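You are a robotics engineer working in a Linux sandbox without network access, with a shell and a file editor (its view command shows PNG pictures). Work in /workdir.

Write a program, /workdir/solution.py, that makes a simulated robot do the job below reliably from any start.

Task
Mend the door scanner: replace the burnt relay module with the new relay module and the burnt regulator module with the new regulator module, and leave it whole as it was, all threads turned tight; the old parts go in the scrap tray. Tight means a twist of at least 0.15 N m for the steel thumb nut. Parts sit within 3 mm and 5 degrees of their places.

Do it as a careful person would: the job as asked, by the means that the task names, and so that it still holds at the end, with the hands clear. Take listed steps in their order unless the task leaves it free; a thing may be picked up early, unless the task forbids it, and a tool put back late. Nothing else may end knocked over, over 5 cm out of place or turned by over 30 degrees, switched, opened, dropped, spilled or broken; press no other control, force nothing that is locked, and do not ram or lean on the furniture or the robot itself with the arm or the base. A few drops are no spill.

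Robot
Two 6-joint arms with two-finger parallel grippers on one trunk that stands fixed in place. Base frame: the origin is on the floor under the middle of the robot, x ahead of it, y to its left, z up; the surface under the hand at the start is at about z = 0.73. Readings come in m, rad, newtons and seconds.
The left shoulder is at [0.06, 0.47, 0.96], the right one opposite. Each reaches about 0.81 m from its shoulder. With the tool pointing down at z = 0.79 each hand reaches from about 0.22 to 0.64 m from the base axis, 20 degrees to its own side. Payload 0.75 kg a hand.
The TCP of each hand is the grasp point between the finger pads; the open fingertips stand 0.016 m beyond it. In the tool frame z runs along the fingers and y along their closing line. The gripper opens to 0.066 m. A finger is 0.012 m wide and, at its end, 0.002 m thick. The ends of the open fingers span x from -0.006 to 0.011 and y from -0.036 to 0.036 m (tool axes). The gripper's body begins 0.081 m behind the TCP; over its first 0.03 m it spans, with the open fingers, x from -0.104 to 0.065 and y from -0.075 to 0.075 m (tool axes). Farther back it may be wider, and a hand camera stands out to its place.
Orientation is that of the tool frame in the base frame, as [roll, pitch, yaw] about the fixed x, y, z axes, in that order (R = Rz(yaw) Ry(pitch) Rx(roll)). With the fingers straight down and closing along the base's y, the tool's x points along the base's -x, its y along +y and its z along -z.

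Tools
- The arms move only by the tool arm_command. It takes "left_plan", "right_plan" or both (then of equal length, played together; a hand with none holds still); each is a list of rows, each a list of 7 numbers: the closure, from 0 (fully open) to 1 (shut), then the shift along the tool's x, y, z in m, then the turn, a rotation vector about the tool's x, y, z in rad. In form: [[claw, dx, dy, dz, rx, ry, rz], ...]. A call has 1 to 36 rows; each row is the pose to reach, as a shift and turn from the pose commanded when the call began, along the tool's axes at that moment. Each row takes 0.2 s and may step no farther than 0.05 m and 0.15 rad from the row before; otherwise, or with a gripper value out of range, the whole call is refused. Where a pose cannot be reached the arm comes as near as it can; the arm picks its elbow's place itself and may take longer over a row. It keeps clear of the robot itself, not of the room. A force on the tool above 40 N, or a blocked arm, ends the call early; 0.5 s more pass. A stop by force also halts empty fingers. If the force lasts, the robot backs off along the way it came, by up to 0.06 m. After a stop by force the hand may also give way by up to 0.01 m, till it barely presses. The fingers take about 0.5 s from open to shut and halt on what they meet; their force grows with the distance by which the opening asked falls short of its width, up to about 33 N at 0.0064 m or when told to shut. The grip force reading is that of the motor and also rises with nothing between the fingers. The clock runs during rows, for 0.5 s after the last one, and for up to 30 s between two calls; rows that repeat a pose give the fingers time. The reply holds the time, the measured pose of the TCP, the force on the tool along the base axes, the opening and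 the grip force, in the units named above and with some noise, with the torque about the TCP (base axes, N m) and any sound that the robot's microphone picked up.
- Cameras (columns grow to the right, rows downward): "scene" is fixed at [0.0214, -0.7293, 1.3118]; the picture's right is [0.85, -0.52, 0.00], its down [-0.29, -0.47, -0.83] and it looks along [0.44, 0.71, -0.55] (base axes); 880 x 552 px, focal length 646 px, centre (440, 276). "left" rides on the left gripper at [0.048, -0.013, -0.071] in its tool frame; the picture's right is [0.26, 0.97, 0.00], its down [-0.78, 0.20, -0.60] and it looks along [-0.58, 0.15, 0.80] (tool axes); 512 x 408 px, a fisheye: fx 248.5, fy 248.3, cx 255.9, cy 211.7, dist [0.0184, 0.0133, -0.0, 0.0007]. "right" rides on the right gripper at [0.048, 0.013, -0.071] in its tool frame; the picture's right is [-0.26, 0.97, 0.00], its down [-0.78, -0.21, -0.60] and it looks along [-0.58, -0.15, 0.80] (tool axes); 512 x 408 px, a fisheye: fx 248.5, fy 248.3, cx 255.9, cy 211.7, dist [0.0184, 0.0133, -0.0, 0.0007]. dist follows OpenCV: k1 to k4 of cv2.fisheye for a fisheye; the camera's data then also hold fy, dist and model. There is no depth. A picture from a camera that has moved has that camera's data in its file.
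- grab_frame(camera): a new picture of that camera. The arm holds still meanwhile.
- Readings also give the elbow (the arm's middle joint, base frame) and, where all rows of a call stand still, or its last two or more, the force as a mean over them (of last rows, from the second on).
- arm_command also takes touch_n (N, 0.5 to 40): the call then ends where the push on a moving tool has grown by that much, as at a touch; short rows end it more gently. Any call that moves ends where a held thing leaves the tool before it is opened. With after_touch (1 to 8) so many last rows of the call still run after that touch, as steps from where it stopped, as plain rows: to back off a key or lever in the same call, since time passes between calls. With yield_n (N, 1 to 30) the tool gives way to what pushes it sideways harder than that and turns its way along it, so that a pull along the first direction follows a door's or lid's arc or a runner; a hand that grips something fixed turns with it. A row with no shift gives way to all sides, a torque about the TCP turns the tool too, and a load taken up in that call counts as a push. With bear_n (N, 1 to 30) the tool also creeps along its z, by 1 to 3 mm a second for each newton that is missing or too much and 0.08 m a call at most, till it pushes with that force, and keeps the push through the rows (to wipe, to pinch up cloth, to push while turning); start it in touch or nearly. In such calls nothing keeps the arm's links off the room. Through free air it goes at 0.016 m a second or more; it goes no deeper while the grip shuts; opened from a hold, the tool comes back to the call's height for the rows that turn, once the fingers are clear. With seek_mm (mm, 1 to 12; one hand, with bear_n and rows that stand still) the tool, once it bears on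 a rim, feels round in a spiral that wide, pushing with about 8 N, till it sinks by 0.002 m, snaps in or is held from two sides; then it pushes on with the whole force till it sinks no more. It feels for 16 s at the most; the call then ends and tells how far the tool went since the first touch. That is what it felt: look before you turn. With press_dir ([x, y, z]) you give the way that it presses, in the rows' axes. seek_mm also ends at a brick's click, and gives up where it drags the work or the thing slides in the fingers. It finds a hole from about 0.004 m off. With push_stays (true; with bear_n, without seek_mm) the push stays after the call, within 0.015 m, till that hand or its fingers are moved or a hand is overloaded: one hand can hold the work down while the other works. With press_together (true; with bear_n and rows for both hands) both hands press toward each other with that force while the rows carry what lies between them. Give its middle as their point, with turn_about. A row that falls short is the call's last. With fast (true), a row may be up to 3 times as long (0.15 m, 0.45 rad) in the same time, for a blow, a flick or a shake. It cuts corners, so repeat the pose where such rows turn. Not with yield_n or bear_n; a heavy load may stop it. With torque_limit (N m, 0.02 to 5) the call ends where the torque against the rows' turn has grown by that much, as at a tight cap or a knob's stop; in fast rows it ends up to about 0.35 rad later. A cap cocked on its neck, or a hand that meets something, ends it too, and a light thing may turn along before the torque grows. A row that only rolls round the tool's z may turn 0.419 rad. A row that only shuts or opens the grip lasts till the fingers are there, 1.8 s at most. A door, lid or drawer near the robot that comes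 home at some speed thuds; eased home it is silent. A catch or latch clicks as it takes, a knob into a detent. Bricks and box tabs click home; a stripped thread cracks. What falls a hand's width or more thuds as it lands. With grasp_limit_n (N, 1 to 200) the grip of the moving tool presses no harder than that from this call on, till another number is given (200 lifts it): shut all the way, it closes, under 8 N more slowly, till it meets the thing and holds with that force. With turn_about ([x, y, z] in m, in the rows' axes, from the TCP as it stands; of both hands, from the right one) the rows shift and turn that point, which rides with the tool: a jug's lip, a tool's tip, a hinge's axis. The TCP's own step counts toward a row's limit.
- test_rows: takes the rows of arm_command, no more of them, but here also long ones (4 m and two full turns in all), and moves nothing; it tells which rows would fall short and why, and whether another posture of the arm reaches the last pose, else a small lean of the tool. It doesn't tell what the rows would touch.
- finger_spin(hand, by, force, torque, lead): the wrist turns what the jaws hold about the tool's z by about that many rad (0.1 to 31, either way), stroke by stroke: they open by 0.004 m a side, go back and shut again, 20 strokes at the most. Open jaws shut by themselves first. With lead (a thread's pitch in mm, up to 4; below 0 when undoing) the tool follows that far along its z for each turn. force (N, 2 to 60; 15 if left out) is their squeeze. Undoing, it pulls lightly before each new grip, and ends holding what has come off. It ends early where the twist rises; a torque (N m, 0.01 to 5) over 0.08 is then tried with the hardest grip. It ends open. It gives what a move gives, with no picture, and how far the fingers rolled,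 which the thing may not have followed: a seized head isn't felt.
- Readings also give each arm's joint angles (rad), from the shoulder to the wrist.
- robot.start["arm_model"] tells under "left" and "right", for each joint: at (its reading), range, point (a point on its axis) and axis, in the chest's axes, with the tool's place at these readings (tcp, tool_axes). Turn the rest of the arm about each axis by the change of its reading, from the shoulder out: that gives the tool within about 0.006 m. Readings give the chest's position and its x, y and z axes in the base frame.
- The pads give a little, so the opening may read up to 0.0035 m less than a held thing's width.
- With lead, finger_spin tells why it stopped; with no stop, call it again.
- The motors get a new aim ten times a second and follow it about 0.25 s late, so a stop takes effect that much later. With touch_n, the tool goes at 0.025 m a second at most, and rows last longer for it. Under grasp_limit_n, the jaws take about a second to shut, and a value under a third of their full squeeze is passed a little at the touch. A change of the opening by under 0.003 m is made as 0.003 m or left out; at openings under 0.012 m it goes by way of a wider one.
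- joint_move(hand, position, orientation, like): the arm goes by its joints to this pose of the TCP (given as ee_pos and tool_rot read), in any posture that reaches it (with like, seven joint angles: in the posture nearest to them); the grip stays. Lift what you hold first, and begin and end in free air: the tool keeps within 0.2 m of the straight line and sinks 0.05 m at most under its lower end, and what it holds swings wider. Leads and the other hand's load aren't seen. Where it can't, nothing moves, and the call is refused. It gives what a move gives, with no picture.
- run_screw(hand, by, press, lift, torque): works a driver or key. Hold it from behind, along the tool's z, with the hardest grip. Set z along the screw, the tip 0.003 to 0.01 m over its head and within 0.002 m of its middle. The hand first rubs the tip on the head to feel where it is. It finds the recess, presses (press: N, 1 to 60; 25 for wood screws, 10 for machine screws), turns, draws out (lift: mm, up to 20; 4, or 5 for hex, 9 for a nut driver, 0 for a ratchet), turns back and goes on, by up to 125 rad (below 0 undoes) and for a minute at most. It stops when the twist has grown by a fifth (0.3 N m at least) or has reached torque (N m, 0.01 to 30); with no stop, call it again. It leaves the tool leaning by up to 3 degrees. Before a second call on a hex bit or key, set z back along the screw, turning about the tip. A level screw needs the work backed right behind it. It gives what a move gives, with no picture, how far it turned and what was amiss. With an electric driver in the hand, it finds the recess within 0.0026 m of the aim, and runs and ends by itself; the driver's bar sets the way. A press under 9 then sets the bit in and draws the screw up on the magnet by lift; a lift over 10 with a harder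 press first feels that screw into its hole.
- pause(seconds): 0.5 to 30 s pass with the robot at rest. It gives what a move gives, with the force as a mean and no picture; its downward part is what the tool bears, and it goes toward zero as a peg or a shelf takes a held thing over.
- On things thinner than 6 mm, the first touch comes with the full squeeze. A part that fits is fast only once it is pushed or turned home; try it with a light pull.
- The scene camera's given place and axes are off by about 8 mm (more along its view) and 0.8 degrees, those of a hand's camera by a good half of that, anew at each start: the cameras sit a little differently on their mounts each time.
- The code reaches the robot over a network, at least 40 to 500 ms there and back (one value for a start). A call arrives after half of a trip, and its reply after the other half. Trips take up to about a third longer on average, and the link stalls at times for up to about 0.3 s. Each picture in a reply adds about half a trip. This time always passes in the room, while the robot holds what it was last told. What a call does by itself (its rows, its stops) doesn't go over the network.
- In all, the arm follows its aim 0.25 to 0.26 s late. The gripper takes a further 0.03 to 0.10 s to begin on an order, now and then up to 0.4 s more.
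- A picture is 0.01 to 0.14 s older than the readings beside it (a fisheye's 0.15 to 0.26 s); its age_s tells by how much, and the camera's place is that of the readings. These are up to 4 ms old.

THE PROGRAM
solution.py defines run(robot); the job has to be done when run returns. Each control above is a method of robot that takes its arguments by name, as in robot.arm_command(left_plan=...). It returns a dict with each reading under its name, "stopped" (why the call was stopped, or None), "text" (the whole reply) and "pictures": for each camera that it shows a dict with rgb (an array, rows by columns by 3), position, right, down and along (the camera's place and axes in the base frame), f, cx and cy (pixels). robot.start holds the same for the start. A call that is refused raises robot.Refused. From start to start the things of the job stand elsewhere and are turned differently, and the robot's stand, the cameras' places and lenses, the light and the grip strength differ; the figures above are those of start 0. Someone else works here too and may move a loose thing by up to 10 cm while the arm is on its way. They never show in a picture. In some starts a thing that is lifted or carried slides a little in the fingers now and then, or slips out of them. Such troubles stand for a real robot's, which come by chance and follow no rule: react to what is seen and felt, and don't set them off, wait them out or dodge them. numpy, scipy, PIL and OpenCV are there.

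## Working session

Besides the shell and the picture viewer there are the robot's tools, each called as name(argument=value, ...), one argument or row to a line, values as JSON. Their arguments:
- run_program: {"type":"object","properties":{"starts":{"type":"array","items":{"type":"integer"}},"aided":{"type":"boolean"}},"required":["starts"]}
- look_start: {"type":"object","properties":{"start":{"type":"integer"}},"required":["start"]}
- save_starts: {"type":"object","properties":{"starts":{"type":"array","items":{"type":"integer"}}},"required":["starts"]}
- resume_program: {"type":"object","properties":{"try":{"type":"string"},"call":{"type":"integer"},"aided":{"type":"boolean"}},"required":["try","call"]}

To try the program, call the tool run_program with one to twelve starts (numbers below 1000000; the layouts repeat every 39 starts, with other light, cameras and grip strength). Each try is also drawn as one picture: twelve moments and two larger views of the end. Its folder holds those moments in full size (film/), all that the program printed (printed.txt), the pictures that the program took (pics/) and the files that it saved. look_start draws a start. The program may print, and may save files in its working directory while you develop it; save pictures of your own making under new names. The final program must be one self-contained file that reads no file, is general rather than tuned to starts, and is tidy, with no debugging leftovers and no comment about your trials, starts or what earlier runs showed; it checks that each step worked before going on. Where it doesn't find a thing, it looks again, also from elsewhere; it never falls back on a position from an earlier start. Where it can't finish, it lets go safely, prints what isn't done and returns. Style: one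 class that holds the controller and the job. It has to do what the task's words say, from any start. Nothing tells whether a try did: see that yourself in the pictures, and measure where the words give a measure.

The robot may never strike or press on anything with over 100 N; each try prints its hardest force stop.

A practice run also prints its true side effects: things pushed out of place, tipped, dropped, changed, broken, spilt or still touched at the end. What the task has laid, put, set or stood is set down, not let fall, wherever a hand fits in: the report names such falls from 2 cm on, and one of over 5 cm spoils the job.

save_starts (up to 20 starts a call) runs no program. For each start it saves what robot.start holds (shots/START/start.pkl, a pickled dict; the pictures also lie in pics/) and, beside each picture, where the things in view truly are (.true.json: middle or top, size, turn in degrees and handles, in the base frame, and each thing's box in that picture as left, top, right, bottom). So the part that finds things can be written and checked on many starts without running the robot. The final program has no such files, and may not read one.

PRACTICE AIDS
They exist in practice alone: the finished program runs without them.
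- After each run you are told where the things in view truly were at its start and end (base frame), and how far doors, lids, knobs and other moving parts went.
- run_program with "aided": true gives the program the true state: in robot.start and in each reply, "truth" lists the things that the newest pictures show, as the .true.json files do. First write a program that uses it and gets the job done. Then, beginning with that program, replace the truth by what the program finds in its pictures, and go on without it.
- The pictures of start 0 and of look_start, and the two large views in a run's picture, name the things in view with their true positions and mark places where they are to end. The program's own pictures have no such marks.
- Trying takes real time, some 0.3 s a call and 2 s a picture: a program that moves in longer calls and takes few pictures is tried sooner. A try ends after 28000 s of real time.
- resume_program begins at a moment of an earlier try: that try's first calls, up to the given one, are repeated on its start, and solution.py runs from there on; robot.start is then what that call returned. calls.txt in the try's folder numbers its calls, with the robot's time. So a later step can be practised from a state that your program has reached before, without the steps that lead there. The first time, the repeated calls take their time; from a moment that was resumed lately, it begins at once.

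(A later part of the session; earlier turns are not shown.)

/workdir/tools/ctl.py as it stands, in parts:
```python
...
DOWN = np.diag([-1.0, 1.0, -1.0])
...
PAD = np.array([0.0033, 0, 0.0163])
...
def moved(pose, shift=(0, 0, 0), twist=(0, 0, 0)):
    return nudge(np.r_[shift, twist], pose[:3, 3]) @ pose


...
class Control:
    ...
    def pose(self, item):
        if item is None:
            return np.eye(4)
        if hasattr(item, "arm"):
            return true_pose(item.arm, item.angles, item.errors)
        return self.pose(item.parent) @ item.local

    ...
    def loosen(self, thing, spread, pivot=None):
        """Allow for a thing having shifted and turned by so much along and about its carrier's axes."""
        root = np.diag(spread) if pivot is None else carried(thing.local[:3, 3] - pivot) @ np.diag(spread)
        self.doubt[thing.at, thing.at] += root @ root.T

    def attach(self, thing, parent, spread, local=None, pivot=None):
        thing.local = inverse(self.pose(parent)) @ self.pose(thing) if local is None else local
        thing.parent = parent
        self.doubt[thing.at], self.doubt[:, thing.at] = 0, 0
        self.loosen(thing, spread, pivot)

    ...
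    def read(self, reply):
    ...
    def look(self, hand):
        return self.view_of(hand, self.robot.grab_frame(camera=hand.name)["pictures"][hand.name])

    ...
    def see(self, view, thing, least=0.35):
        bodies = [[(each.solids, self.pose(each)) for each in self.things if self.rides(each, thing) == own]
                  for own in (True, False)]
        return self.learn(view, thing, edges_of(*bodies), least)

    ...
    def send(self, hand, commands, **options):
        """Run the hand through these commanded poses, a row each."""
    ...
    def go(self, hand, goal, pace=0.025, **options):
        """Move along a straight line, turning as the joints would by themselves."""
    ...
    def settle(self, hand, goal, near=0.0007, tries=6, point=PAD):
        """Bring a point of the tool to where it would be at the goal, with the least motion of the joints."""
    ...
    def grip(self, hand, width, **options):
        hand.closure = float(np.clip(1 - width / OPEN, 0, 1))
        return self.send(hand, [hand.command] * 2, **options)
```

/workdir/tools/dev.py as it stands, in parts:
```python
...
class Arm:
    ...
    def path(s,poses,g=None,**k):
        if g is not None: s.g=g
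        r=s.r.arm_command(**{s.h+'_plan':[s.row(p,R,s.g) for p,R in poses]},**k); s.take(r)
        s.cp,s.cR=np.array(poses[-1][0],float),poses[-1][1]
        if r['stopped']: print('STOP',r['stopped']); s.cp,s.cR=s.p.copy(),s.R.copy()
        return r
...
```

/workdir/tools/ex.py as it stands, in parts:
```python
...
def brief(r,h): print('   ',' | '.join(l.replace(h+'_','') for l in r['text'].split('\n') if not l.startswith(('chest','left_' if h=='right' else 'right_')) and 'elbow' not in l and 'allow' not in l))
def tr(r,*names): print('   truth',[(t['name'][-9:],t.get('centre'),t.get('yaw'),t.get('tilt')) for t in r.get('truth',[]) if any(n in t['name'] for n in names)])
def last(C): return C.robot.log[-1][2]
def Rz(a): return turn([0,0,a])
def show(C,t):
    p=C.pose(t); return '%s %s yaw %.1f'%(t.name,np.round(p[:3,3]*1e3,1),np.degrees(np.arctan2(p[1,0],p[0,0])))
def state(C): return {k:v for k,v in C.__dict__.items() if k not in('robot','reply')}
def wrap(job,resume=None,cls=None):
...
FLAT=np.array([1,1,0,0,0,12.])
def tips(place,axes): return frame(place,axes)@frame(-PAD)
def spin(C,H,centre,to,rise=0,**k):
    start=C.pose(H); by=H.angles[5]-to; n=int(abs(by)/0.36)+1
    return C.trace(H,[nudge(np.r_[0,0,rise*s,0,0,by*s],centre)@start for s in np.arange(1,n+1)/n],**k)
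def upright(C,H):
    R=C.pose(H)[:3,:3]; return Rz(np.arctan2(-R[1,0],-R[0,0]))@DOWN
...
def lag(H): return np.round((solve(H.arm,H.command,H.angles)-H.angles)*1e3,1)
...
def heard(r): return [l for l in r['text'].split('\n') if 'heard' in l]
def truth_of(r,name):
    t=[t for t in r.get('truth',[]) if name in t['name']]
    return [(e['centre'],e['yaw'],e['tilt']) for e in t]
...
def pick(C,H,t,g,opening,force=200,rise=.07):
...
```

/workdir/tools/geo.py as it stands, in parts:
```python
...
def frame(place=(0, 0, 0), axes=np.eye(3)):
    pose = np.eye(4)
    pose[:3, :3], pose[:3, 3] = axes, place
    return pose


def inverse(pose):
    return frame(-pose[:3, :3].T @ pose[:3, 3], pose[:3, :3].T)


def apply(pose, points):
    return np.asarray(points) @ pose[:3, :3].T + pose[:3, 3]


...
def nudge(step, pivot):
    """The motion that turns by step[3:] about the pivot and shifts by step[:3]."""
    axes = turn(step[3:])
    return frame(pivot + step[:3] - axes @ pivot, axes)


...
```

```bash
cd /workdir; cat runs/011_start2/solution.py; head -60 runs/011_start2/printed.txt | cut -c1-260
```

```text
import sys; sys.path.insert(0,'/workdir/tools')
from ex import *
FLAT=np.array([1,1,0,0,0,12.])
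def tips(place,axes): return frame(place,axes)@frame(-PAD)
def spin(C,H,centre,to,rise=0,**k):
    start=C.pose(H); by=H.angles[5]-to; n=int(abs(by)/0.36)+1
    return C.trace(H,[nudge(np.r_[0,0,rise*s,0,0,by*s],centre)@start for s in np.arange(1,n+1)/n],**k)
def upright(C,H):
    R=C.pose(H)[:3,:3]; return Rz(np.arctan2(-R[1,0],-R[0,0]))@DOWN
def park(C,H,nut,xy):
    C.go(H,moved(C.pose(H),[0,0,.03])); spin(C,H,C.pose(H)[:3,3],0.5); R=upright(C,H)
    C.go(H,tips([*xy,0.85],R)); C.go(H,tips([*xy,0.755],R)); C.settle(H,tips([*xy,0.745],R),tries=2); C.grip(H,0.04); C.go(H,tips([*xy,0.85],R))
    C.attach(nut,None,0.002*FLAT,frame([*xy,0.741])); v=C.look(H); print(C.see(v,nut),show(C,nut)); tr(last(C),'nut')
def job(C,robot):
    L,H=C.hands; P,K,*N=C.things
    park(C,H,N[0],(0.50,-0.27))
    for nut in N[1:]:
        at=lambda z: apply(C.pose(nut),[0,0,z])
        H.closure=0.45
        C.go(H,tips(at(.035),Rz(0.7)@DOWN)); spin(C,H,at(0),2.8); R=upright(C,H)
        C.loosen(P,0.002*FLAT); print('place',C.see(C.look(H),P),show(C,P))
        C.settle(H,tips(at(.02),R))
        for k in range(7):
            C.settle(H,tips(at(.004),R))
            C.grip(H,0,grasp_limit_n=200 if k==0 else 14)
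            r=spin(C,H,at(0),-2.8,0.0009,free=False); brief(r,'right'); nut.local[2,3]+=0.0009
            if r['stopped'] or k==6: break
            C.grip(H,0.036); spin(C,H,at(0),2.8)
            C.loosen(P,0.002*FLAT,at(0)); print('place',C.see(C.look(H),P),show(C,P),np.round(apply(inverse(C.pose(H)),at(0))*1e3,1));  tr(last(C),'nut','plate')
    park(C,H,N[1],(0.50,-0.33))
    H.closure=0
    G=lambda z: C.pose(P)@tips([0,0,z],Rz(np.pi/2)@DOWN)
    C.go(H,G(.12)); C.loosen(P,0.002*FLAT); print('place',C.see(C.look(H),P),show(C,P)); tr(last(C),'cover')
    C.settle(H,G(.07)); print('place',C.see(C.look(H),P),show(C,P))
    C.settle(H,G(.045)); brief(C.grip(H,0,grasp_limit_n=20),'right')
    for z in (.06,.08,.13):
        brief(C.go(H,G(z),pace=0.008),'right'); C.look(H); tr(last(C),'cover','plate','b')
    D=lambda z: frame([0.315,-0.15,0.735])@tips([0,0,z],Rz(np.pi/2)@DOWN)
    C.go(H,D(.13)); C.go(H,D(.055)); C.settle(H,D(.045),tries=2); C.grip(H,0.066); C.go(H,D(.13)); C.look(H); tr(last(C),'')
    for yaw,d in ((0,[0,0,.10]),(np.pi/2,[0,0,.10]),(np.pi/2,[0,-.07,.10]),(2.6,[-.03,0,.10]),(0,[-.05,0,.09]),(-np.pi/2,[0,0,.10])):
        C.go(H,tips(apply(C.pose(P),d),Rz(yaw)@DOWN)); C.look(H)
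    tr(last(C),''); print(last(C)['truth'])
run=wrap(job,'/workdir/runs/010_start2/state.pkl')
   settle 2 [-0.8 -0.6  0.2  0.6  2.6 -4.6]
0.6527339874645843 nut [ 500.  -269.9  741. ] yaw -0.0
   truth [('thumb nut', [0.418, -0.051, 0.808], -91.0, 0), ('thumb nut', [0.497, -0.268, 0.748], 168.0, 0)]
place 0.8024230073286313 plate [ 417.2 -118.4  741. ] yaw -1.2
   settle 0 [-0.1 -0.2 -0.7  5.7 -3.3 -0.2]
   settle 0 [ 0.3  0.1 -0.7  0.4  1.  -1.2]
    time_s: 143.4 | ee_pos: [0.4132, -0.0506, 0.8216] | tool_rot: [3.121, -0.007, 0.538] | wrist_force: [1.0, 2.3, -1.3] | wrist_torque: [0.13, 0.0, -0.04] | width: 0.0216 | grip_force: 32.9 | joint angles: [0.88, 0.841, 0.0, 1.049, -0.024, 1.25, -2.793]
place 0.7868058920922838 plate [ 416.3 -118.3  741. ] yaw -0.3 [ 5.8 -2.3 19.3]
   truth [('thumb nut', [0.416, -0.051, 0.809], -129.0, 0), ('thumb nut', [0.497, -0.268, 0.748], 168.0, 0), ('ack plate', [0.416, -0.117, 0.776], -90.0, 0)]
   settle 3 [-0.   0.1  0.1  3.   2.1 -1.4]
    time_s: 157.6 | ee_pos: [0.4119, -0.0507, 0.8214] | tool_rot: [3.128, -0.012, 0.541] | wrist_force: [4.2, 5.8, -3.4] | wrist_torque: [0.05, -0.15, 0.02] | width: 0.0223 | grip_force: 12.9 | joint angles: [0.88, 0.833, 0.0, 1.066, -0.019, 1.236, -2.798]
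place 0.7938914083685737 plate [ 415.8 -118.4  741. ] yaw 0.1 [ 5.1 -1.1 17.4]
   truth [('thumb nut', [0.415, -0.051, 0.81], -169.0, 0), ('thumb nut', [0.497, -0.268, 0.748], 168.0, 0), ('ack plate', [0.416, -0.117, 0.776], -90.0, 0)]
   settle 5 [-0.3  0.2  0.9 -5.7  3.1 -1.6]
    time_s: 173.7 | ee_pos: [0.4089, -0.0502, 0.8229] | tool_rot: [3.126, -0.016, 0.533] | wrist_force: [2.9, 4.8, -0.9] | wrist_torque: [-0.08, 0.16, -0.04] | width: 0.0223 | grip_force: 11.5 | joint angles: [0.885, 0.822, 0.0, 1.082, -0.023, 1.227, -2.782]
place 0.7819242961435219 plate [ 414.1 -117.5  741. ] yaw 0.9 [ 4.7 -2.6 19.5]
   truth [('thumb nut', [0.413, -0.05, 0.811], 148.0, 0), ('thumb nut', [0.497, -0.268, 0.748], 168.0, 0), ('ack plate', [0.414, -0.116, 0.776], -89.0, 0)]
   settle 6 [ 0.5  1.1  1.1  1.7 -2.8  2.3]
    time_s: 190.7 | ee_pos: [0.4097, -0.0502, 0.8231] | tool_rot: [3.128, -0.014, 0.543] | wrist_force: [3.6, 5.5, -4.2] | wrist_torque: [-0.02, -0.18, -0.01] | width: 0.0216 | grip_force: 12.1 | joint angles: [0.883, 0.824, 0.0, 1.077, -0.019, 1.23, -2.796]
place 0.7872577825491883 plate [ 414.3 -117.8  741. ] yaw 1.2 [ 3.  -2.1 18.5]
   truth [('thumb nut', [0.413, -0.05, 0.811], 100.0, 0), ('thumb nut', [0.497, -0.268, 0.748], 168.0, 0), ('ack plate', [0.414, -0.116, 0.776], -89.0, 0)]
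   settle 1 [-0.5  0.2  0.3  1.3 -2.4 -4.8]
    time_s: 202.9 | ee_pos: [0.4072, -0.0508, 0.8254] | tool_rot: [3.135, -0.002, 0.534] | wrist_force: [8.3, 10.7, -5.0] | wrist_torque: [-0.03, 0.11, -0.06] | width: 0.0216 | grip_force: 12.3 | joint angles: [0.881, 0.82, 0.0, 1.077, -0.009, 1.244, -2.793]
place 0.8076862761942223 plate [ 412.8 -118.1  741. ] yaw 2.0 [ 7.1 -1.5 20.7]
   truth [('thumb nut', [0.411, -0.051, 0.812], 63.0, 0), ('thumb nut', [0.497, -0.268, 0.748], 168.0, 0), ('ack plate', [0.413, -0.116, 0.776], -88.0, 0)]
   settle 0 [-0.5 -0.2 -0.9 -1.   3.6  0.4]
    time_s: 216.4 | ee_pos: [0.4065, -0.0502, 0.8264] | tool_rot: [3.126, -0.016, 0.539] | wrist_force: [6.7, 8.8, -0.8] | wrist_torque: [-0.23, 0.08, -0.02] | width: 0.0216 | grip_force: 13.3 | joint angles: [0.888, 0.81, 0.0, 1.091, -0.023, 1.229, -2.786]
place 0.7924471270406699 plate [ 411.9 -118.1  741. ] yaw 1.9 [ 2.4 -1.6 19.8]
   truth [('thumb nut', [0.41, -0.05, 0.813], 25.0, 0), ('thumb nut', [0.497, -0.268, 0.748], 168.0, 0), ('ack plate', [0.412, -0.116, 0.776], -88.0, 0)]
   settle 1 [ 0.5  0.2  0.2  0.6 -4.2 -6.8]
    time_s: 228.4 | ee_pos: [0.404, -0.0511, 0.8274] | tool_rot: [3.133, -0.014, 0.542] | wrist_force: [6.0, 8.0, -1.1] | wrist_torque: [-0.17, 0.03, 0.01] | width: 0.0216 | grip_force: 12.9 | joint angles: [0.888, 0.801, 0.0, 1.105, -0.014, 1.225, -2.793]
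   settle 0 [ 0.1 -0.4 -0.2  6.7 -1.9 -8.3]
0.7556324982018569 nut [ 499.8 -329.8  741. ] yaw 0.0
   truth [('thumb nut', [0.496, -0.328, 0.748], 161.0, 0), ('thumb nut', [0.497, -0.268, 0.748], 168.0, 0)]
place 0.9160517435070248 plate [ 412.7 -117.5  741. ] yaw 2.8
   truth [('ner cover', [0.411, -0.116, 0.774], -87.0, 0)]
   settle 6 [-0.4 -0.1 -0.4 -5.1  4.2 -1.4]
place 0.8999923699775377 plate [ 412.6 -117.6  741. ] yaw 2.9
   settle 2 [-0.4  0.   0.8 -1.3  1.8 -1.1]
    time_s: 257.8 | ee_pos: [0.4112, -0.1111, 0.8012] | tool_rot: [-3.122, -0.005, -1.466] | wrist_force: [5.2, 4.5, -1.2] | mean force: [5.03, 5.09, -0.76] | wrist_torque: [0.07, -0.01, -0.01] | width: 0.0572 | grip_force: 19.5 | joint angles: [0.803, 0.705, 
    time_s: 259.2 | ee_pos: [0.4115, -0.1115, 0.8163] | tool_rot: [-3.124, -0.007, -1.464] | wrist_force: [1.4, 2.1, -4.6] | wrist_torque: [0.12, -0.1, 0.03] | width: 0.0572 | grip_force: 19.5 | joint angles: [0.801, 0.679, 0.0, 1.377, -0.019, 1.075, -0.867]
   truth [('oil board', [0.411, -0.116, 0.787], -87.0, 0), ('ner cover', [0.412, -0.117, 0.789], -87.0, 0), ('thumb nut', [0.496, -0.328, 0.748], 161.0, 0), ('thumb nut', [0.497, -0.268, 0.748], 168.0, 0), ('ack plate', [0.412, -0.116, 0.776], -87.0, 0), ('ect
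    time_s: 260.9 | ee_pos: [0.4115, -0.1124, 0.8366] | tool_rot: [-3.124, -0.007, -1.464] | wrist_force: [1.0, 1.5, -4.7] | wrist_torque: [0.12, -0.08, 0.04] | width: 0.0572 | grip_force: 19.6 | joint angles: [0.801, 0.646, 0.0, 1.363, -0.019, 1.124, -0.869]
   truth [('oil board', [0.411, -0.116, 0.787], -87.0, 0), ('ner cover', [0.412, -0.118, 0.81], -87.0, 0), ('thumb nut', [0.496, -0.328, 0.748], 161.0, 0), ('thumb nut', [0.497, -0.268, 0.748], 168.0, 0), ('ack plate', [0.412, -0.116, 0.776], -87.0, 0), ('ect 
    time_s: 263.5 | ee_pos: [0.4115, -0.1115, 0.8862] | tool_rot: [-3.122, -0.007, -1.473] | wrist_force: [0.3, 0.7, -5.3] | wrist_torque: [0.14, -0.16, -0.02] | width: 0.0572 | grip_force: 20.1 | joint angles: [0.803, 0.581, 0.0, 1.3, -0.019, 1.25, -0.86]
   truth [('ner cover', [0.411, -0.117, 0.859], -88.0, 0), ('thumb nut', [0.496, -0.328, 0.748], 161.0, 0), ('thumb nut', [0.497, -0.268, 0.748], 168.0, 0), ('ack plate', [0.412, -0.116, 0.776], -87.0, 0), ('ect board', [0.406, -0.115, 0.735], -90.0, 0)]
   settle 2 [-1.  -1.1 -1.1 -7.1  5.2 -1.9]
   truth [('ule clamp', [0.411, -0.116, 0.766], -87.0, 0), ('oil board', [0.411, -0.116, 0.787], -87.0, 0), ('ner cover', [0.314, -0.148, 0.768], -90.0, 0), ('ay module', [0.392, 0.037, 0.753], 49.0, 0), ('or module', [0.341, 0.181, 0.753], 126.0, 0), ('thumb 
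   truth [('oil board', [0.411, -0.116, 0.787], -87.0, 0), ('ner cover', [0.314, -0.148, 0.768], -90.0, 0), ('ay module', [0.392, 0.037, 0.753], 49.0, 0), ('or module', [0.341, 0.181, 0.753], 126.0, 0), ('thumb nut', [0.496, -0.328, 0.748], 161.0, 0), ('thumb 
[{'name': 'coil board', 'centre': [0.411, -0.116, 0.787], 'size': [0.152, 0.044, 0.015], 'yaw': -87.0, 'tilt': 0, 'foot_top_z': [0.78, 0.795]}, {'name': 'scanner cover', 'centre': [0.314, -0.148, 0.768], 'size': [0.17, 0.058, 0.054], 'yaw': -90.0, 'tilt': 0, '
calls 112
```

```bash
cd /workdir
cat > solution.py <<'EOF'
import sys; sys.path.insert(0,'/workdir/tools')
from ex import *
def job(C,robot):
    L,H=C.hands; P,K,N1,N2,CO,CL,O1,O2,A,B=C.things
    for t,y in ((N1,-.066),(N2,.066)):
        C.loosen(t,np.array([.002,.002,0,0,0,0]))
        C.go(H,tips(apply(C.pose(t),[0,0,.11]),Rz(0.7)@DOWN)); spin(C,H,apply(C.pose(H),PAD),-2.0); R=upright(C,H)
        g=tips([0,0,.004],C.pose(t)[:3,:3].T@R); pick(C,H,t,g,.04,200,.10)
        at=lambda z,o=(0,0): apply(C.pose(P),[o[0],y+o[1],z])
        C.go(H,tips(at(.10),R)); spin(C,H,apply(C.pose(H),PAD),-2.8); R=upright(C,H)
        W=lambda z,o=(0,0): frame(at(z,o),R@t.local[:3,:3])@inverse(t.local)
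        nut=lambda: np.round(apply(inverse(C.pose(P)),C.pose(t)[:3,3])*1e3-[0,y*1e3,0],1)
        C.loosen(P,.001*FLAT)
        for z in (.09,.077):
            C.go(H,W(z)); v=C.look(H); print('see',C.see(v,P),C.see(v,t),show(C,P),nut(),np.round(t.local[:3,3]*1e3,1))
        for n,o in enumerate([(0,0),(0,0),(.001,0),(0,.001),(-.001,0),(0,-.001)]):
            C.settle(H,W(.073,o),near=.0005); print(nut(),H.force)
            r=C.go(H,W(.0645,o),pace=.002,free=False); print('  try',n,nut(),H.force,heard(r))
            v=C.look(H); print('  see',C.see(v,P),C.see(v,t),nut()); tr(last(C),'nut','plate')
            if nut()[2]<69.5: break
        else: return
        z=nut()[2]/1e3
        for k in range(10):
            r=spin(C,H,at(0),2.8,-0.0009,free=False,torque_limit=0.15); brief(r,'right'); z-=.0009; print(lag(H))
            if r['stopped']: break
            C.grip(H,0.036)
            if k==0: C.attach(t,P,np.array([.0003,.0003,.002,0,0,0]),frame([0,y,z]))
            spin(C,H,at(0),-2.8)
            C.loosen(P,0.002*FLAT,at(0)); v=C.look(H); print('place',C.see(v,P),show(C,P),nut());  tr(last(C),'nut','plate')
            C.settle(H,tips(at(max(z,.060)+.004),R)); C.grip(H,0,grasp_limit_n=14)
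        C.look(H); tr(last(C),'nut','plate')
        C.grip(H,0,grasp_limit_n=200)
        for k in range(12):
            r=C.send(H,[nudge(np.r_[0,0,0,0,0,-.015],at(0))@H.command]*3); print(k,H.angles[5].round(3),lag(H),H.torque,heard(r))
        C.look(H); tr(last(C),'nut','plate')
        C.grip(H,.04); C.go(H,moved(C.pose(H),[0,0,.05])); C.loosen(P,0.004*FLAT,at(0)); print('place',C.see(C.look(H),P),show(C,P))
run=wrap(job,'/workdir/runs/018_start2/state.pkl')
EOF
```

```text
(no output)
```

resume_program(
  try="018_start2",
  call=705,
  aided=true,
)

```text
start 2: the program ran to its end; ended at 1223 s after 196 calls; force stops 0; side effects: none; picture: runs/019_start2/film.png
truly, at the start (base frame, m): scanner cover middle [0.418, -0.115, 0.774], turned -90.0 degrees; new relay module middle [0.392, 0.037, 0.753], turned 49.0 degrees; new regulator module middle [0.341, 0.181, 0.753], turned 126.0 degrees; steel thumb nut middle [0.418, -0.049, 0.808], turned -90.0 degrees; steel thumb nut middle [0.418, -0.181, 0.808], turned -90.0 degrees; door scrap top [0.329, -0.415, 0.745], turned -90.0 degrees; scanner back plate middle [0.418, -0.115, 0.776], turned -90.0 degrees; scrap tray middle [0.329, -0.415, 0.755], turned -90.0 degrees; grey project board middle [0.406, -0.115, 0.735], turned -90.0 degrees; leaflet middle [0.682, -0.102, 0.863], turned -91.0 degrees
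truly, at the end (base frame, m): module clamp middle [0.394, -0.119, 0.766], turned -96.0 degrees; coil board middle [0.394, -0.12, 0.787], turned -96.0 degrees; scanner cover middle [0.394, -0.119, 0.774], turned -96.0 degrees; new relay module middle [0.397, -0.092, 0.763], turned -96.0 degrees; new regulator module middle [0.391, -0.149, 0.763], turned -96.0 degrees; steel thumb nut middle [0.4, -0.054, 0.808], turned -139.0 degrees; steel thumb nut middle [0.387, -0.185, 0.808], turned -164.0 degrees; burnt relay module middle [0.326, -0.385, 0.757], turned -91.0 degrees; burnt regulator module middle [0.322, -0.436, 0.757], turned -90.0 degrees; door scrap top [0.329, -0.415, 0.745], turned -90.0 degrees; scanner back plate middle [0.394, -0.12, 0.776], turned -96.0 degrees; grey project board middle [0.406, -0.115, 0.735], turned -90.0 degrees; leaflet middle [0.682, -0.102, 0.863], turned -91.0 degrees; scrap tray middle [0.329, -0.415, 0.755], turned -90.0 degrees; blue plug middle [0.424, 0.642, 0.736], turned 90.0 degrees
p_force: 12.0 | joint angles: [0.887, 0.747, 0.0, 1.227, -0.023, 1.159, 2.789]
[ -0.3 -24.6   6.3   2.7  -6.4   8.1]
place 0.5182460429639746 plate [ 396.1 -132.7  741. ] yaw -0.7 [ 0.  -0.  64.9]
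   truth [('thumb nut', [0.396, -0.064, 0.808], 111.0, 0), ('thumb nut', [0.394, -0.196, 0.808], -160.0, 0), ('ack plate', [0.395, -0.13, 0.776], -91.0, 0)]
   settle 2 [-0.   0.2  1.1  3.1 -3.9  0.4]
    time_s: 1189.6 | ee_pos: [0.3948, -0.0653, 0.82] | tool_rot: [3.121, -0.002, 1.258] | wrist_force: [4.7, 6.1, -0.1] | wrist_torque: [-0.12, 0.0, 0.15] | width: 0.0223 | grip_force: 13.6 | joint angles: [0.887, 0.75, 0.0, 1.229, -0.021, 1.152, 2.779]
[  3.4 -26.8   8.8   4.9  -3.3  21.2]
place 0.5239775941424046 plate [ 395.8 -132.9  741. ] yaw -0.7 [ 0.  -0.  64.9]
   truth [('thumb nut', [0.396, -0.064, 0.808], -133.0, 0), ('thumb nut', [0.394, -0.196, 0.808], -160.0, 0), ('ack plate', [0.395, -0.13, 0.776], -91.0, 0)]
   settle 2 [ 0.1 -0.3  0.7 -2.5  3.2 -1.5]
    time_s: 1204.8 | ee_pos: [0.3973, -0.0728, 0.821] | tool_rot: [3.128, 0.011, 1.443] | wrist_force: [1.1, -1.9, 0.7] | wrist_torque: [-0.02, 0.02, 0.04] | width: 0.0065 | grip_force: 5.4 | joint angles: [0.873, 0.74, 0.0, 1.244, -0.017, 1.157, 2.578] | stopped in row 16 (right hand): the held thing left the tool; the commanded pose is now the measured one
[ 0.1  0.7 -1.3 -0.3  1.3  0.2]
   truth [('thumb nut', [0.4, -0.055, 0.808], -139.0, 0), ('thumb nut', [0.388, -0.186, 0.808], -164.0, 0), ('ack plate', [0.394, -0.121, 0.776], -95.0, 0)]
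0 2.595 [ 0.5  1.1 -2.8  1.5 -0.6 -1. ] [ 0.07  0.05 -0.03] []
1 2.608 [ 0.1  1.4 -3.5  2.2 -0.   0.3] [ 0.05  0.02 -0.01] []
2 2.622 [ 0.3  1.3 -3.2  1.6 -0.4  1.6] [ 0.14 -0.02  0.03] []
3 2.639 [-0.   1.4 -3.5  2.5 -0.  -0.1] [0.09 0.05 0.03] []
4 2.656 [ 0.2  1.8 -3.7  1.8 -0.5 -1.6] [ 0.09 -0.01  0.01] []
5 2.669 [ 0.2  1.8 -3.8  1.6 -0.5 -0.4] [ 0.14 -0.01  0.  ] []
6 2.678 [ 0.9  2.3 -4.7 -0.5  0.8  6. ] [0.09 0.05 0.02] []
7 2.696 [ 0.7  2.3 -4.7 -0.6  0.8  2.8] [0.1  0.01 0.  ] []
8 2.712 [ 0.7  2.2 -4.6 -0.6  0.6  1.9] [ 0.12 -0.04  0.01] []
9 2.726 [ 0.7  2.4 -5.3 -0.3  0.3  2.9] [ 0.13 -0.08  0.01] []
10 2.741 [ 0.5  2.3 -5.1  0.  -0.4  3.6] [ 0.14 -0.05  0.02] []
11 2.756 [ 0.3  2.2 -4.9  0.  -0.4  3.4] [ 0.16 -0.06  0.05] []
   truth [('thumb nut', [0.4, -0.054, 0.808], -139.0, 0), ('thumb nut', [0.387, -0.185, 0.808], -164.0, 0), ('ack plate', [0.394, -0.12, 0.776], -96.0, 0)]
place 0.8221972565387822 plate [ 394.3 -122.6  741. ] yaw -5.4
calls 196
```

```bash
cd /workdir; cat runs/019_start2/printed.txt | cut -c1-330
```

```text
see 0.5026144125583328 nut [ 499.4 -271.1  741. ] yaw -0.0
see 0.37856179060606276 nut [ 499.5 -271.2  741. ] yaw 0.0
   settle 0 [ 0.3  0.1 -0.5 -0.   1.6 -2.9]
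width 0.0216
in hand 0.40242540885168854 [-0.7  0.6  0.2 -4.9 -5.1  2.8]
see 0.7545430737060351 0.27903109313501895 plate [ 404.4 -125.4  741. ] yaw 2.3 [ 0.9 -0.2 89. ] [ 4.1  0.  20.5]
see 0.7429076655624544 0.26780514292528285 plate [ 404.3 -125.3  741. ] yaw 2.3 [ 0.8 -0.3 77.6] [ 4.1  0.  20.5]
   settle 6 [ 0.6 -0.3  0.2  1.4 -0.4  1.1]
[-0.6  0.3 72.8] [-1.3 -1.7 -1.7]
  try 0 [ 1.1 -0.8 65.9] [ 0.4 -1.1  7.7] []
  see 0.6712447024806688 0.23279891098323074 [ 1.2 -0.4 66.2]
   truth [('thumb nut', [0.495, -0.328, 0.748], 161.0, 0), ('thumb nut', [0.405, -0.19, 0.814], -139.0, 0), ('ack plate', [0.403, -0.124, 0.776], -88.0, 0)]
    time_s: 951.8 | ee_pos: [0.4026, -0.1914, 0.8262] | tool_rot: [3.126, -0.005, 1.047] | wrist_force: [2.3, 1.6, -2.3] | wrist_torque: [0.06, 0.07, 0.02] | width: 0.0216 | grip_force: 33.1 | joint angles: [0.688, 0.487, 0.0, 1.691, -0.016, 0.951, 2.791]
[  5.  -19.9   4.4   7.2  -2.2   3.2]
place 0.6210727066264832 plate [ 403.4 -125.9  741. ] yaw 1.8 [ 0.   0.  65.3]
   truth [('thumb nut', [0.495, -0.328, 0.748], 161.0, 0), ('thumb nut', [0.405, -0.19, 0.813], -98.0, 0), ('ack plate', [0.403, -0.124, 0.776], -88.0, 0)]
   settle 4 [-0.5  0.1 -0.  -3.6 -7.6  1.1]
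    time_s: 967.7 | ee_pos: [0.4002, -0.1924, 0.8253] | tool_rot: [3.127, 0.005, 1.042] | wrist_force: [1.9, 1.6, -0.6] | wrist_torque: [-0.16, 0.03, 0.07] | width: 0.0212 | grip_force: 12.8 | joint angles: [0.691, 0.489, 0.0, 1.693, -0.017, 0.96, 2.8]
[  4.8 -18.3   2.   13.5  -5.1   1.3]
place 0.6122913787396432 plate [ 401.3 -126.6  741. ] yaw 1.3 [ 0.  -0.  65.3]
   truth [('thumb nut', [0.495, -0.328, 0.748], 161.0, 0), ('thumb nut', [0.403, -0.19, 0.812], -52.0, 0), ('ack plate', [0.402, -0.124, 0.776], -89.0, 0)]
   settle 6 [ 0.1  0.4  0.1  1.1  2.2 -2.6]
    time_s: 985.1 | ee_pos: [0.3988, -0.1932, 0.825] | tool_rot: [3.124, -0.005, 1.06] | wrist_force: [1.7, 1.3, -2.2] | wrist_torque: [-0.05, 0.04, 0.07] | width: 0.0216 | grip_force: 12.7 | joint angles: [0.691, 0.478, 0.0, 1.712, -0.017, 0.937, 2.782]
[  5.6 -17.8   2.9   7.4  -5.5  11.9]
place 0.6404530546039274 plate [ 401.6 -126.7  741. ] yaw 0.5 [ 0.   0.  65.3]
   truth [('thumb nut', [0.495, -0.328, 0.748], 161.0, 0), ('thumb nut', [0.401, -0.191, 0.811], -13.0, 0), ('ack plate', [0.401, -0.125, 0.776], -90.0, 0)]
   settle 2 [-0.  -0.1  0.1  0.7  5.9  1.5]
    time_s: 998.8 | ee_pos: [0.3974, -0.1937, 0.8225] | tool_rot: [3.12, -0.005, 1.058] | wrist_force: [5.3, 3.5, -1.3] | wrist_torque: [-0.05, 0.22, 0.01] | width: 0.0216 | grip_force: 11.7 | joint angles: [0.695, 0.478, 0.0, 1.723, -0.021, 0.927, 2.789]
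[  4.8 -17.    2.1   6.5   0.3   3.5]
place 0.6128123182150876 plate [ 401.2 -126.6  741. ] yaw 0.2 [ 0.   0.  65.3]
   truth [('thumb nut', [0.495, -0.328, 0.748], 161.0, 0), ('thumb nut', [0.4, -0.191, 0.81], 24.0, 0), ('ack plate', [0.4, -0.125, 0.776], -90.0, 0)]
   settle 1 [ 0.3  0.2 -0.3  0.9  5.4 -3.7]
    time_s: 1011.2 | ee_pos: [0.3971, -0.193, 0.8232] | tool_rot: [3.128, -0.005, 1.056] | wrist_force: [4.4, 3.1, 1.0] | wrist_torque: [-0.02, 0.2, 0.01] | width: 0.0216 | grip_force: 12.3 | joint angles: [0.693, 0.478, 0.0, 1.719, -0.014, 0.934, 2.786]
[  4.3 -19.4   5.8   7.3  -2.6   6.9]
place 0.6058850137123982 plate [ 400.5 -126.6  741. ] yaw -0.2 [ 0.  -0.  65.3]
   truth [('thumb nut', [0.495, -0.328, 0.748], 161.0, 0), ('thumb nut', [0.399, -0.191, 0.809], 63.0, 0), ('ack plate', [0.4, -0.125, 0.776], -90.0, 0)]
   settle 3 [ 0.1 -0.3 -0.5  0.6 -2.   1.1]
    time_s: 1025.3 | ee_pos: [0.3965, -0.1929, 0.8221] | tool_rot: [3.124, 0.0, 1.064] | wrist_force: [4.6, 4.1, -2.0] | wrist_torque: [-0.24, 0.09, 0.08] | width: 0.022 | grip_force: 12.2 | joint angles: [0.696, 0.483, 0.0, 1.717, -0.021, 0.935, 2.784]
[  4.6 -20.5   7.6  10.8  -4.5  10.9]
place 0.6051614415208307 plate [ 400.4 -126.8  741. ] yaw -0.5 [ 0.   0.  65.3]
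   truth [('thumb nut', [0.495, -0.328, 0.748], 161.0, 0), ('thumb nut', [0.399, -0.19, 0.809], 103.0, 0), ('ack plate', [0.4, -0.124, 0.776], -91.0, 0)]
   settle 2 [-0.2 -0.3  0.3 -1.7 -5.3 -0.1]
    time_s: 1038.9 | ee_pos: [0.3963, -0.1929, 0.8214] | tool_rot: [3.126, 0.0, 1.061] | wrist_force: [6.8, 3.7, -0.4] | wrist_torque: [-0.18, 0.13, 0.09] | width: 0.0216 | grip_force: 12.0 | joint angles: [0.695, 0.483, 0.0, 1.717, -0.017, 0.934, 2.786]
[  4.  -20.3   9.2  12.4  -1.   13.5]
place 0.6099092066657504 plate [ 400.2 -127.1  741. ] yaw -0.7 [ 0.   0.  65.3]
   truth [('thumb nut', [0.495, -0.328, 0.748], 161.0, 0), ('thumb nut', [0.398, -0.191, 0.808], -159.0, 0), ('ack plate', [0.4, -0.125, 0.776], -91.0, 0)]
   settle 2 [ 0.7 -0.2 -0.1 -4.  -4.6 -3. ]
    time_s: 1051.3 | ee_pos: [0.394, -0.1756, 0.8247] | tool_rot: [-3.109, 0.014, -1.506] | wrist_force: [-0.5, -0.6, -0.3] | wrist_torque: [0.06, -0.11, -0.02] | width: 0.0 | grip_force: 25.7 | joint angles: [0.728, 0.489, 0.0, 1.696, -0.014, 0.923, -0.901] | stopped in row 6 (right hand): the held thing left the tool; the comm
[-0.2 -0.1  0.2  0.6 -0.2 -0.7]
   truth [('thumb nut', [0.495, -0.328, 0.748], 161.0, 0), ('thumb nut', [0.395, -0.198, 0.808], -163.0, 0), ('ack plate', [0.399, -0.132, 0.776], -94.0, 0)]
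0 -0.889 [-0.9  1.  -1.5  2.2 -0.1  2. ] [ 0.11 -0.17  0.03] []
1 -0.88 [-0.6  1.5 -1.5  0.7 -1.8  8. ] [ 0.1  -0.1   0.03] []
2 -0.861 [-0.5  2.6 -3.  -0.5 -0.8  4.7] [ 0.12 -0.14  0.02] []
3 -0.851 [-0.4  2.6 -2.1 -1.1 -4.1  9.6] [ 0.09 -0.17  0.05] []
4 -0.83 [ 1.1  3.8 -3.9 -2.6  0.4  4.6] [-0.11  0.1   0.04] []
5 -0.817 [ 0.9  4.2 -4.6 -3.   0.9  6.6] [ 0.11 -0.1   0.03] []
6 -0.805 [ 0.7  4.8 -5.3 -3.4  1.3  9.8] [ 0.08 -0.09  0.05] []
7 -0.783 [-0.5  4.5 -4.5 -1.2  2.2  3.3] [ 0.02 -0.1   0.03] []
8 -0.77 [-1.   4.5 -2.4 -0.7 -0.2  5.5] [ 0.01 -0.02  0.02] []
9 -0.758 [-0.8  5.4 -4.1 -1.9  1.7  8.2] [ 0.06 -0.05  0.02] []
10 -0.745 [ 0.8  6.4 -5.5 -2.8  2.8 10.2] [ 0.   -0.03  0.  ] []
11 -0.731 [ 0.7  6.4 -5.4 -3.7  2.1 11.8] [ 0.    0.01 -0.02] []
   truth [('thumb nut', [0.495, -0.328, 0.748], 161.0, 0), ('thumb nut', [0.395, -0.198, 0.808], -163.0, 0), ('ack plate', [0.399, -0.132, 0.776], -94.0, 0)]
place 0.7661842758553964 plate [ 400.4 -133.7  741. ] yaw -3.5
see 0.5838983587303785 nut [ 498.6 -330.4  741. ] yaw 0.0
see 0.30235839354781574 nut [ 498.6 -330.4  741. ] yaw 0.0
   settle 2 [ 0.4 -0.6  0.2 -2.1 -3.  -1.2]
width 0.0212
in hand 0.3900773131702966 [-0.2  0.3 -0.  -2.3 -6.7  2.2]
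see 0.6647123915611344 0.4419808783917175 plate [ 399.3 -134.   741. ] yaw -3.4 [ 1.4 -0.8 89.9] [ 3.5  0.1 20.3]
see 0.627486676077778 0.4186274209070324 plate [ 399.5 -134.2  741. ] yaw -3.5 [-0.   0.9 77.6] [ 3.5  0.1 20.3]
   settle 2 [ 0.   0.3  0.5  4.1 -1.8 -2.4]
[-0.  -0.3 72.5] [ 3.   4.  -3.5]
  try 0 [ 1.7  1.8 70.3] [-0.2  0.7 10.3] []
  see 0.5894244504597096 0.449625229063843 [ 1.2  2.2 70.6]
   truth [('thumb nut', [0.404, -0.064, 0.819], -119.0, 2), ('thumb nut', [0.395, -0.198, 0.808], -163.0, 0), ('ack plate', [0.399, -0.132, 0.776], -94.0, 0)]
   settle 1 [-0.   0.1 -0.2 -3.9  0.8 -2.2]
[ 0.1 -0.1 73.2] [ 5.7  7.1 -2.2]
  try 1 [ 1.  -0.5 65.7] [-0.8 -0.8  5.8] []
  see 0.6062270440916597 0.40468291525862055 [ 0.7 -0.4 65.8]
   truth [('thumb nut', [0.404, -0.066, 0.814], -118.0, 0), ('thumb nut', [0.395, -0.198, 0.808], -163.0, 0), ('ack plate', [0.399, -0.132, 0.776], -94.0, 0)]
    time_s: 1105.0 | ee_pos: [0.3997, -0.0678, 0.8258] | tool_rot: [3.122, -0.002, 1.227] | wrist_force: [2.0, 3.7, -3.6] | wrist_torque: [0.07, 0.23, 0.01] | width: 0.0209 | grip_force: 32.6 | joint angles: [0.876, 0.747, 0.0, 1.215, -0.019, 1.171, 2.798]
[ -0.4 -24.5   7.3   2.4 -11.3   0.8]
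place 0.5448509952415783 plate [ 398.8 -134.2  741. ] yaw -2.9 [ 0.  -0.  64.9]
   truth [('thumb nut', [0.401, -0.066, 0.813], -78.0, 0), ('thumb nut', [0.394, -0.197, 0.808], -162.0, 0), ('ack plate', [0.398, -0.132, 0.776], -93.0, 0)]
   settle 2 [0.2 0.6 0.4 3.3 0.2 7. ]
    time_s: 1118.3 | ee_pos: [0.3988, -0.0685, 0.8246] | tool_rot: [3.118, -0.002, 1.239] | wrist_force: [6.8, 7.4, 0.6] | wrist_torque: [-0.13, -0.02, 0.05] | width: 0.0212 | grip_force: 12.6 | joint angles: [0.878, 0.744, 0.0, 1.225, -0.024, 1.162, 2.789]
[  1.9 -25.    7.5   1.9  -3.8   8. ]
place 0.5510535352212188 plate [ 398.8 -134.   741. ] yaw -2.7 [ 0.  -0.  64.9]
   truth [('thumb nut', [0.401, -0.065, 0.812], -39.0, 0), ('thumb nut', [0.394, -0.197, 0.808], -162.0, 0), ('ack plate', [0.398, -0.131, 0.776], -93.0, 0)]
   settle 1 [-0.2 -0.6 -0.3 -3.7  4.8 -0. ]
    time_s: 1130.8 | ee_pos: [0.3996, -0.0657, 0.8247] | tool_rot: [3.126, -0.005, 1.234] | wrist_force: [4.6, 6.0, -1.0] | wrist_torque: [-0.02, 0.17, 0.02] | width: 0.0212 | grip_force: 12.9 | joint angles: [0.876, 0.752, 0.0, 1.21, -0.012, 1.169, 2.787]
[  2.7 -28.5  14.6   0.4 -12.7   7.8]
place 0.5080026791292304 plate [ 398.4 -134.   741. ] yaw -2.5 [ 0.  -0.  64.9]
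   truth [('thumb nut', [0.401, -0.065, 0.811], -3.0, 0), ('thumb nut', [0.394, -0.197, 0.808], -161.0, 0), ('ack plate', [0.397, -0.131, 0.776], -93.0, 0)]
   settle 3 [-0.4 -0.2 -0.2 -3.1  0.1  0.1]
    time_s: 1145.5 | ee_pos: [0.3982, -0.0663, 0.8236] | tool_rot: [3.126, -0.007, 1.228] | wrist_force: [4.1, 3.2, -3.6] | wrist_torque: [0.12, -0.07, 0.04] | width: 0.0216 | grip_force: 12.0 | joint angles: [0.878, 0.747, 0.0, 1.22, -0.014, 1.161, 2.796]
[  3.4 -25.4   7.    3.6  -3.5   1. ]
place 0.5213056587138489 plate [ 397.9 -133.5  741. ] yaw -2.0 [ 0.  -0.  64.9]
   truth [('thumb nut', [0.4, -0.065, 0.81], 35.0, 0), ('thumb nut', [0.394, -0.197, 0.808], -161.0, 0), ('ack plate', [0.397, -0.131, 0.776], -92.0, 0)]
   settle 2 [ 0.3 -0.2  0.1  2.8  0.5  0.3]
    time_s: 1158.8 | ee_pos: [0.3968, -0.065, 0.8253] | tool_rot: [3.117, -0.003, 1.243] | wrist_force: [5.1, 6.6, -0.6] | wrist_torque: [-0.14, 0.12, 0.01] | width: 0.0216 | grip_force: 12.0 | joint angles: [0.885, 0.745, 0.0, 1.22, -0.023, 1.164, 2.791]
[  0.2 -26.9   9.5   1.6  -9.    5. ]
place 0.4992047934877276 plate [ 396.8 -133.3  741. ] yaw -1.5 [-0.  -0.  64.9]
   truth [('thumb nut', [0.398, -0.064, 0.809], 72.0, 0), ('thumb nut', [0.394, -0.196, 0.808], -160.0, 0), ('ack plate', [0.396, -0.13, 0.776], -92.0, 0)]
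   settle 6 [-1.1 -0.1 -0.9  2.7  0.6  1.2]
    time_s: 1176.0 | ee_pos: [0.395, -0.0652, 0.8224] | tool_rot: [3.119, -0.002, 1.248] | wrist_force: [1.6, 2.1, -4.4] | wrist_torque: [0.03, -0.13, 0.04] | width: 0.022 | grip_force: 12.0 | joint angles: [0.887, 0.747, 0.0, 1.227, -0.023, 1.159, 2.789]
[ -0.3 -24.6   6.3   2.7  -6.4   8.1]
place 0.5182460429639746 plate [ 396.1 -132.7  741. ] yaw -0.7 [ 0.  -0.  64.9]
   truth [('thumb nut', [0.396, -0.064, 0.808], 111.0, 0), ('thumb nut', [0.394, -0.196, 0.808], -160.0, 0), ('ack plate', [0.395, -0.13, 0.776], -91.0, 0)]
   settle 2 [-0.   0.2  1.1  3.1 -3.9  0.4]
    time_s: 1189.6 | ee_pos: [0.3948, -0.0653, 0.82] | tool_rot: [3.121, -0.002, 1.258] | wrist_force: [4.7, 6.1, -0.1] | wrist_torque: [-0.12, 0.0, 0.15] | width: 0.0223 | grip_force: 13.6 | joint angles: [0.887, 0.75, 0.0, 1.229, -0.021, 1.152, 2.779]
[  3.4 -26.8   8.8   4.9  -3.3  21.2]
place 0.5239775941424046 plate [ 395.8 -132.9  741. ] yaw -0.7 [ 0.  -0.  64.9]
   truth [('thumb nut', [0.396, -0.064, 0.808], -133.0, 0), ('thumb nut', [0.394, -0.196, 0.808], -160.0, 0), ('ack plate', [0.395, -0.13, 0.776], -91.0, 0)]
   settle 2 [ 0.1 -0.3  0.7 -2.5  3.2 -1.5]
    time_s: 1204.8 | ee_pos: [0.3973, -0.0728, 0.821] | tool_rot: [3.128, 0.011, 1.443] | wrist_force: [1.1, -1.9, 0.7] | wrist_torque: [-0.02, 0.02, 0.04] | width: 0.0065 | grip_force: 5.4 | joint angles: [0.873, 0.74, 0.0, 1.244, -0.017, 1.157, 2.578] | stopped in row 16 (right hand): the held thing left the tool; the commande
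[ 0.1  0.7 -1.3 -0.3  1.3  0.2]
   truth [('thumb nut', [0.4, -0.055, 0.808], -139.0, 0), ('thumb nut', [0.388, -0.186, 0.808], -164.0, 0), ('ack plate', [0.394, -0.121, 0.776], -95.0, 0)]
0 2.595 [ 0.5  1.1 -2.8  1.5 -0.6 -1. ] [ 0.07  0.05 -0.03] []
1 2.608 [ 0.1  1.4 -3.5  2.2 -0.   0.3] [ 0.05  0.02 -0.01] []
2 2.622 [ 0.3  1.3 -3.2  1.6 -0.4  1.6] [ 0.14 -0.02  0.03] []
3 2.639 [-0.   1.4 -3.5  2.5 -0.  -0.1] [0.09 0.05 0.03] []
4 2.656 [ 0.2  1.8 -3.7  1.8 -0.5 -1.6] [ 0.09 -0.01  0.01] []
5 2.669 [ 0.2  1.8 -3.8  1.6 -0.5 -0.4] [ 0.14 -0.01  0.  ] []
6 2.678 [ 0.9  2.3 -4.7 -0.5  0.8  6. ] [0.09 0.05 0.02] []
7 2.696 [ 0.7  2.3 -4.7 -0.6  0.8  2.8] [0.1  0.01 0.  ] []
8 2.712 [ 0.7  2.2 -4.6 -0.6  0.6  1.9] [ 0.12 -0.04  0.01] []
9 2.726 [ 0.7  2.4 -5.3 -0.3  0.3  2.9] [ 0.13 -0.08  0.01] []
10 2.741 [ 0.5  2.3 -5.1  0.  -0.4  3.6] [ 0.14 -0.05  0.02] []
11 2.756 [ 0.3  2.2 -4.9  0.  -0.4  3.4] [ 0.16 -0.06  0.05] []
   truth [('thumb nut', [0.4, -0.054, 0.808], -139.0, 0), ('thumb nut', [0.387, -0.185, 0.808], -164.0, 0), ('ack plate', [0.394, -0.12, 0.776], -96.0, 0)]
place 0.8221972565387822 plate [ 394.3 -122.6  741. ] yaw -5.4
calls 196
```

```bash
cd /workdir
tail -1 runs/019_start2/calls.txt
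cat > solution.py <<'EOF'
import sys; sys.path.insert(0,'/workdir/tools')
from ex import *
def job(C,robot):
    L,H=C.hands; P,K,N1,N2,CO,CL,O1,O2,A,B=C.things
    for t,y in ((N1,-.066),(N2,.066)):
        C.attach(t,P,np.zeros(6),frame([0,y,.060]))
    for t,y in ((N1,-.066),(N2,.066)):
        at=lambda z,o=(0,0): apply(C.pose(P),[o[0],y+o[1],z])
        H.closure=.45
        C.go(H,tips(at(.10),Rz(0.7)@DOWN)); spin(C,H,apply(C.pose(H),PAD),-1.0); R=upright(C,H)
        C.loosen(P,0.002*FLAT); print('place',C.see(C.look(H),P),show(C,P))
        C.settle(H,tips(at(.08),R)); print('place',C.see(C.look(H),P),show(C,P))
        C.settle(H,tips(at(.063),R)); C.grip(H,0,grasp_limit_n=200)
        for sign,n in ((-1,24),(1,24),(-1,24)):
          for k in range(n):
            r=C.send(H,[nudge(np.r_[0,0,0,0,0,sign*.025],at(0))@H.command]*3); print(k,H.angles[5].round(3),lag(H)[5],H.torque[2],H.width,heard(r),end=' ')
            if k%3==2: C.look(H); print([e[1] for e in truth_of(last(C),'nut')],truth_of(last(C),'plate'),end='')
            print()
        C.grip(H,.04); C.go(H,moved(C.pose(H),[0,0,.05])); C.loosen(P,0.004*FLAT,at(0)); print('place',C.see(C.look(H),P),show(C,P))
run=wrap(job,'/workdir/runs/019_start2/state.pkl')
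EOF
```

```text
901 1223.2 s grab_frame
```

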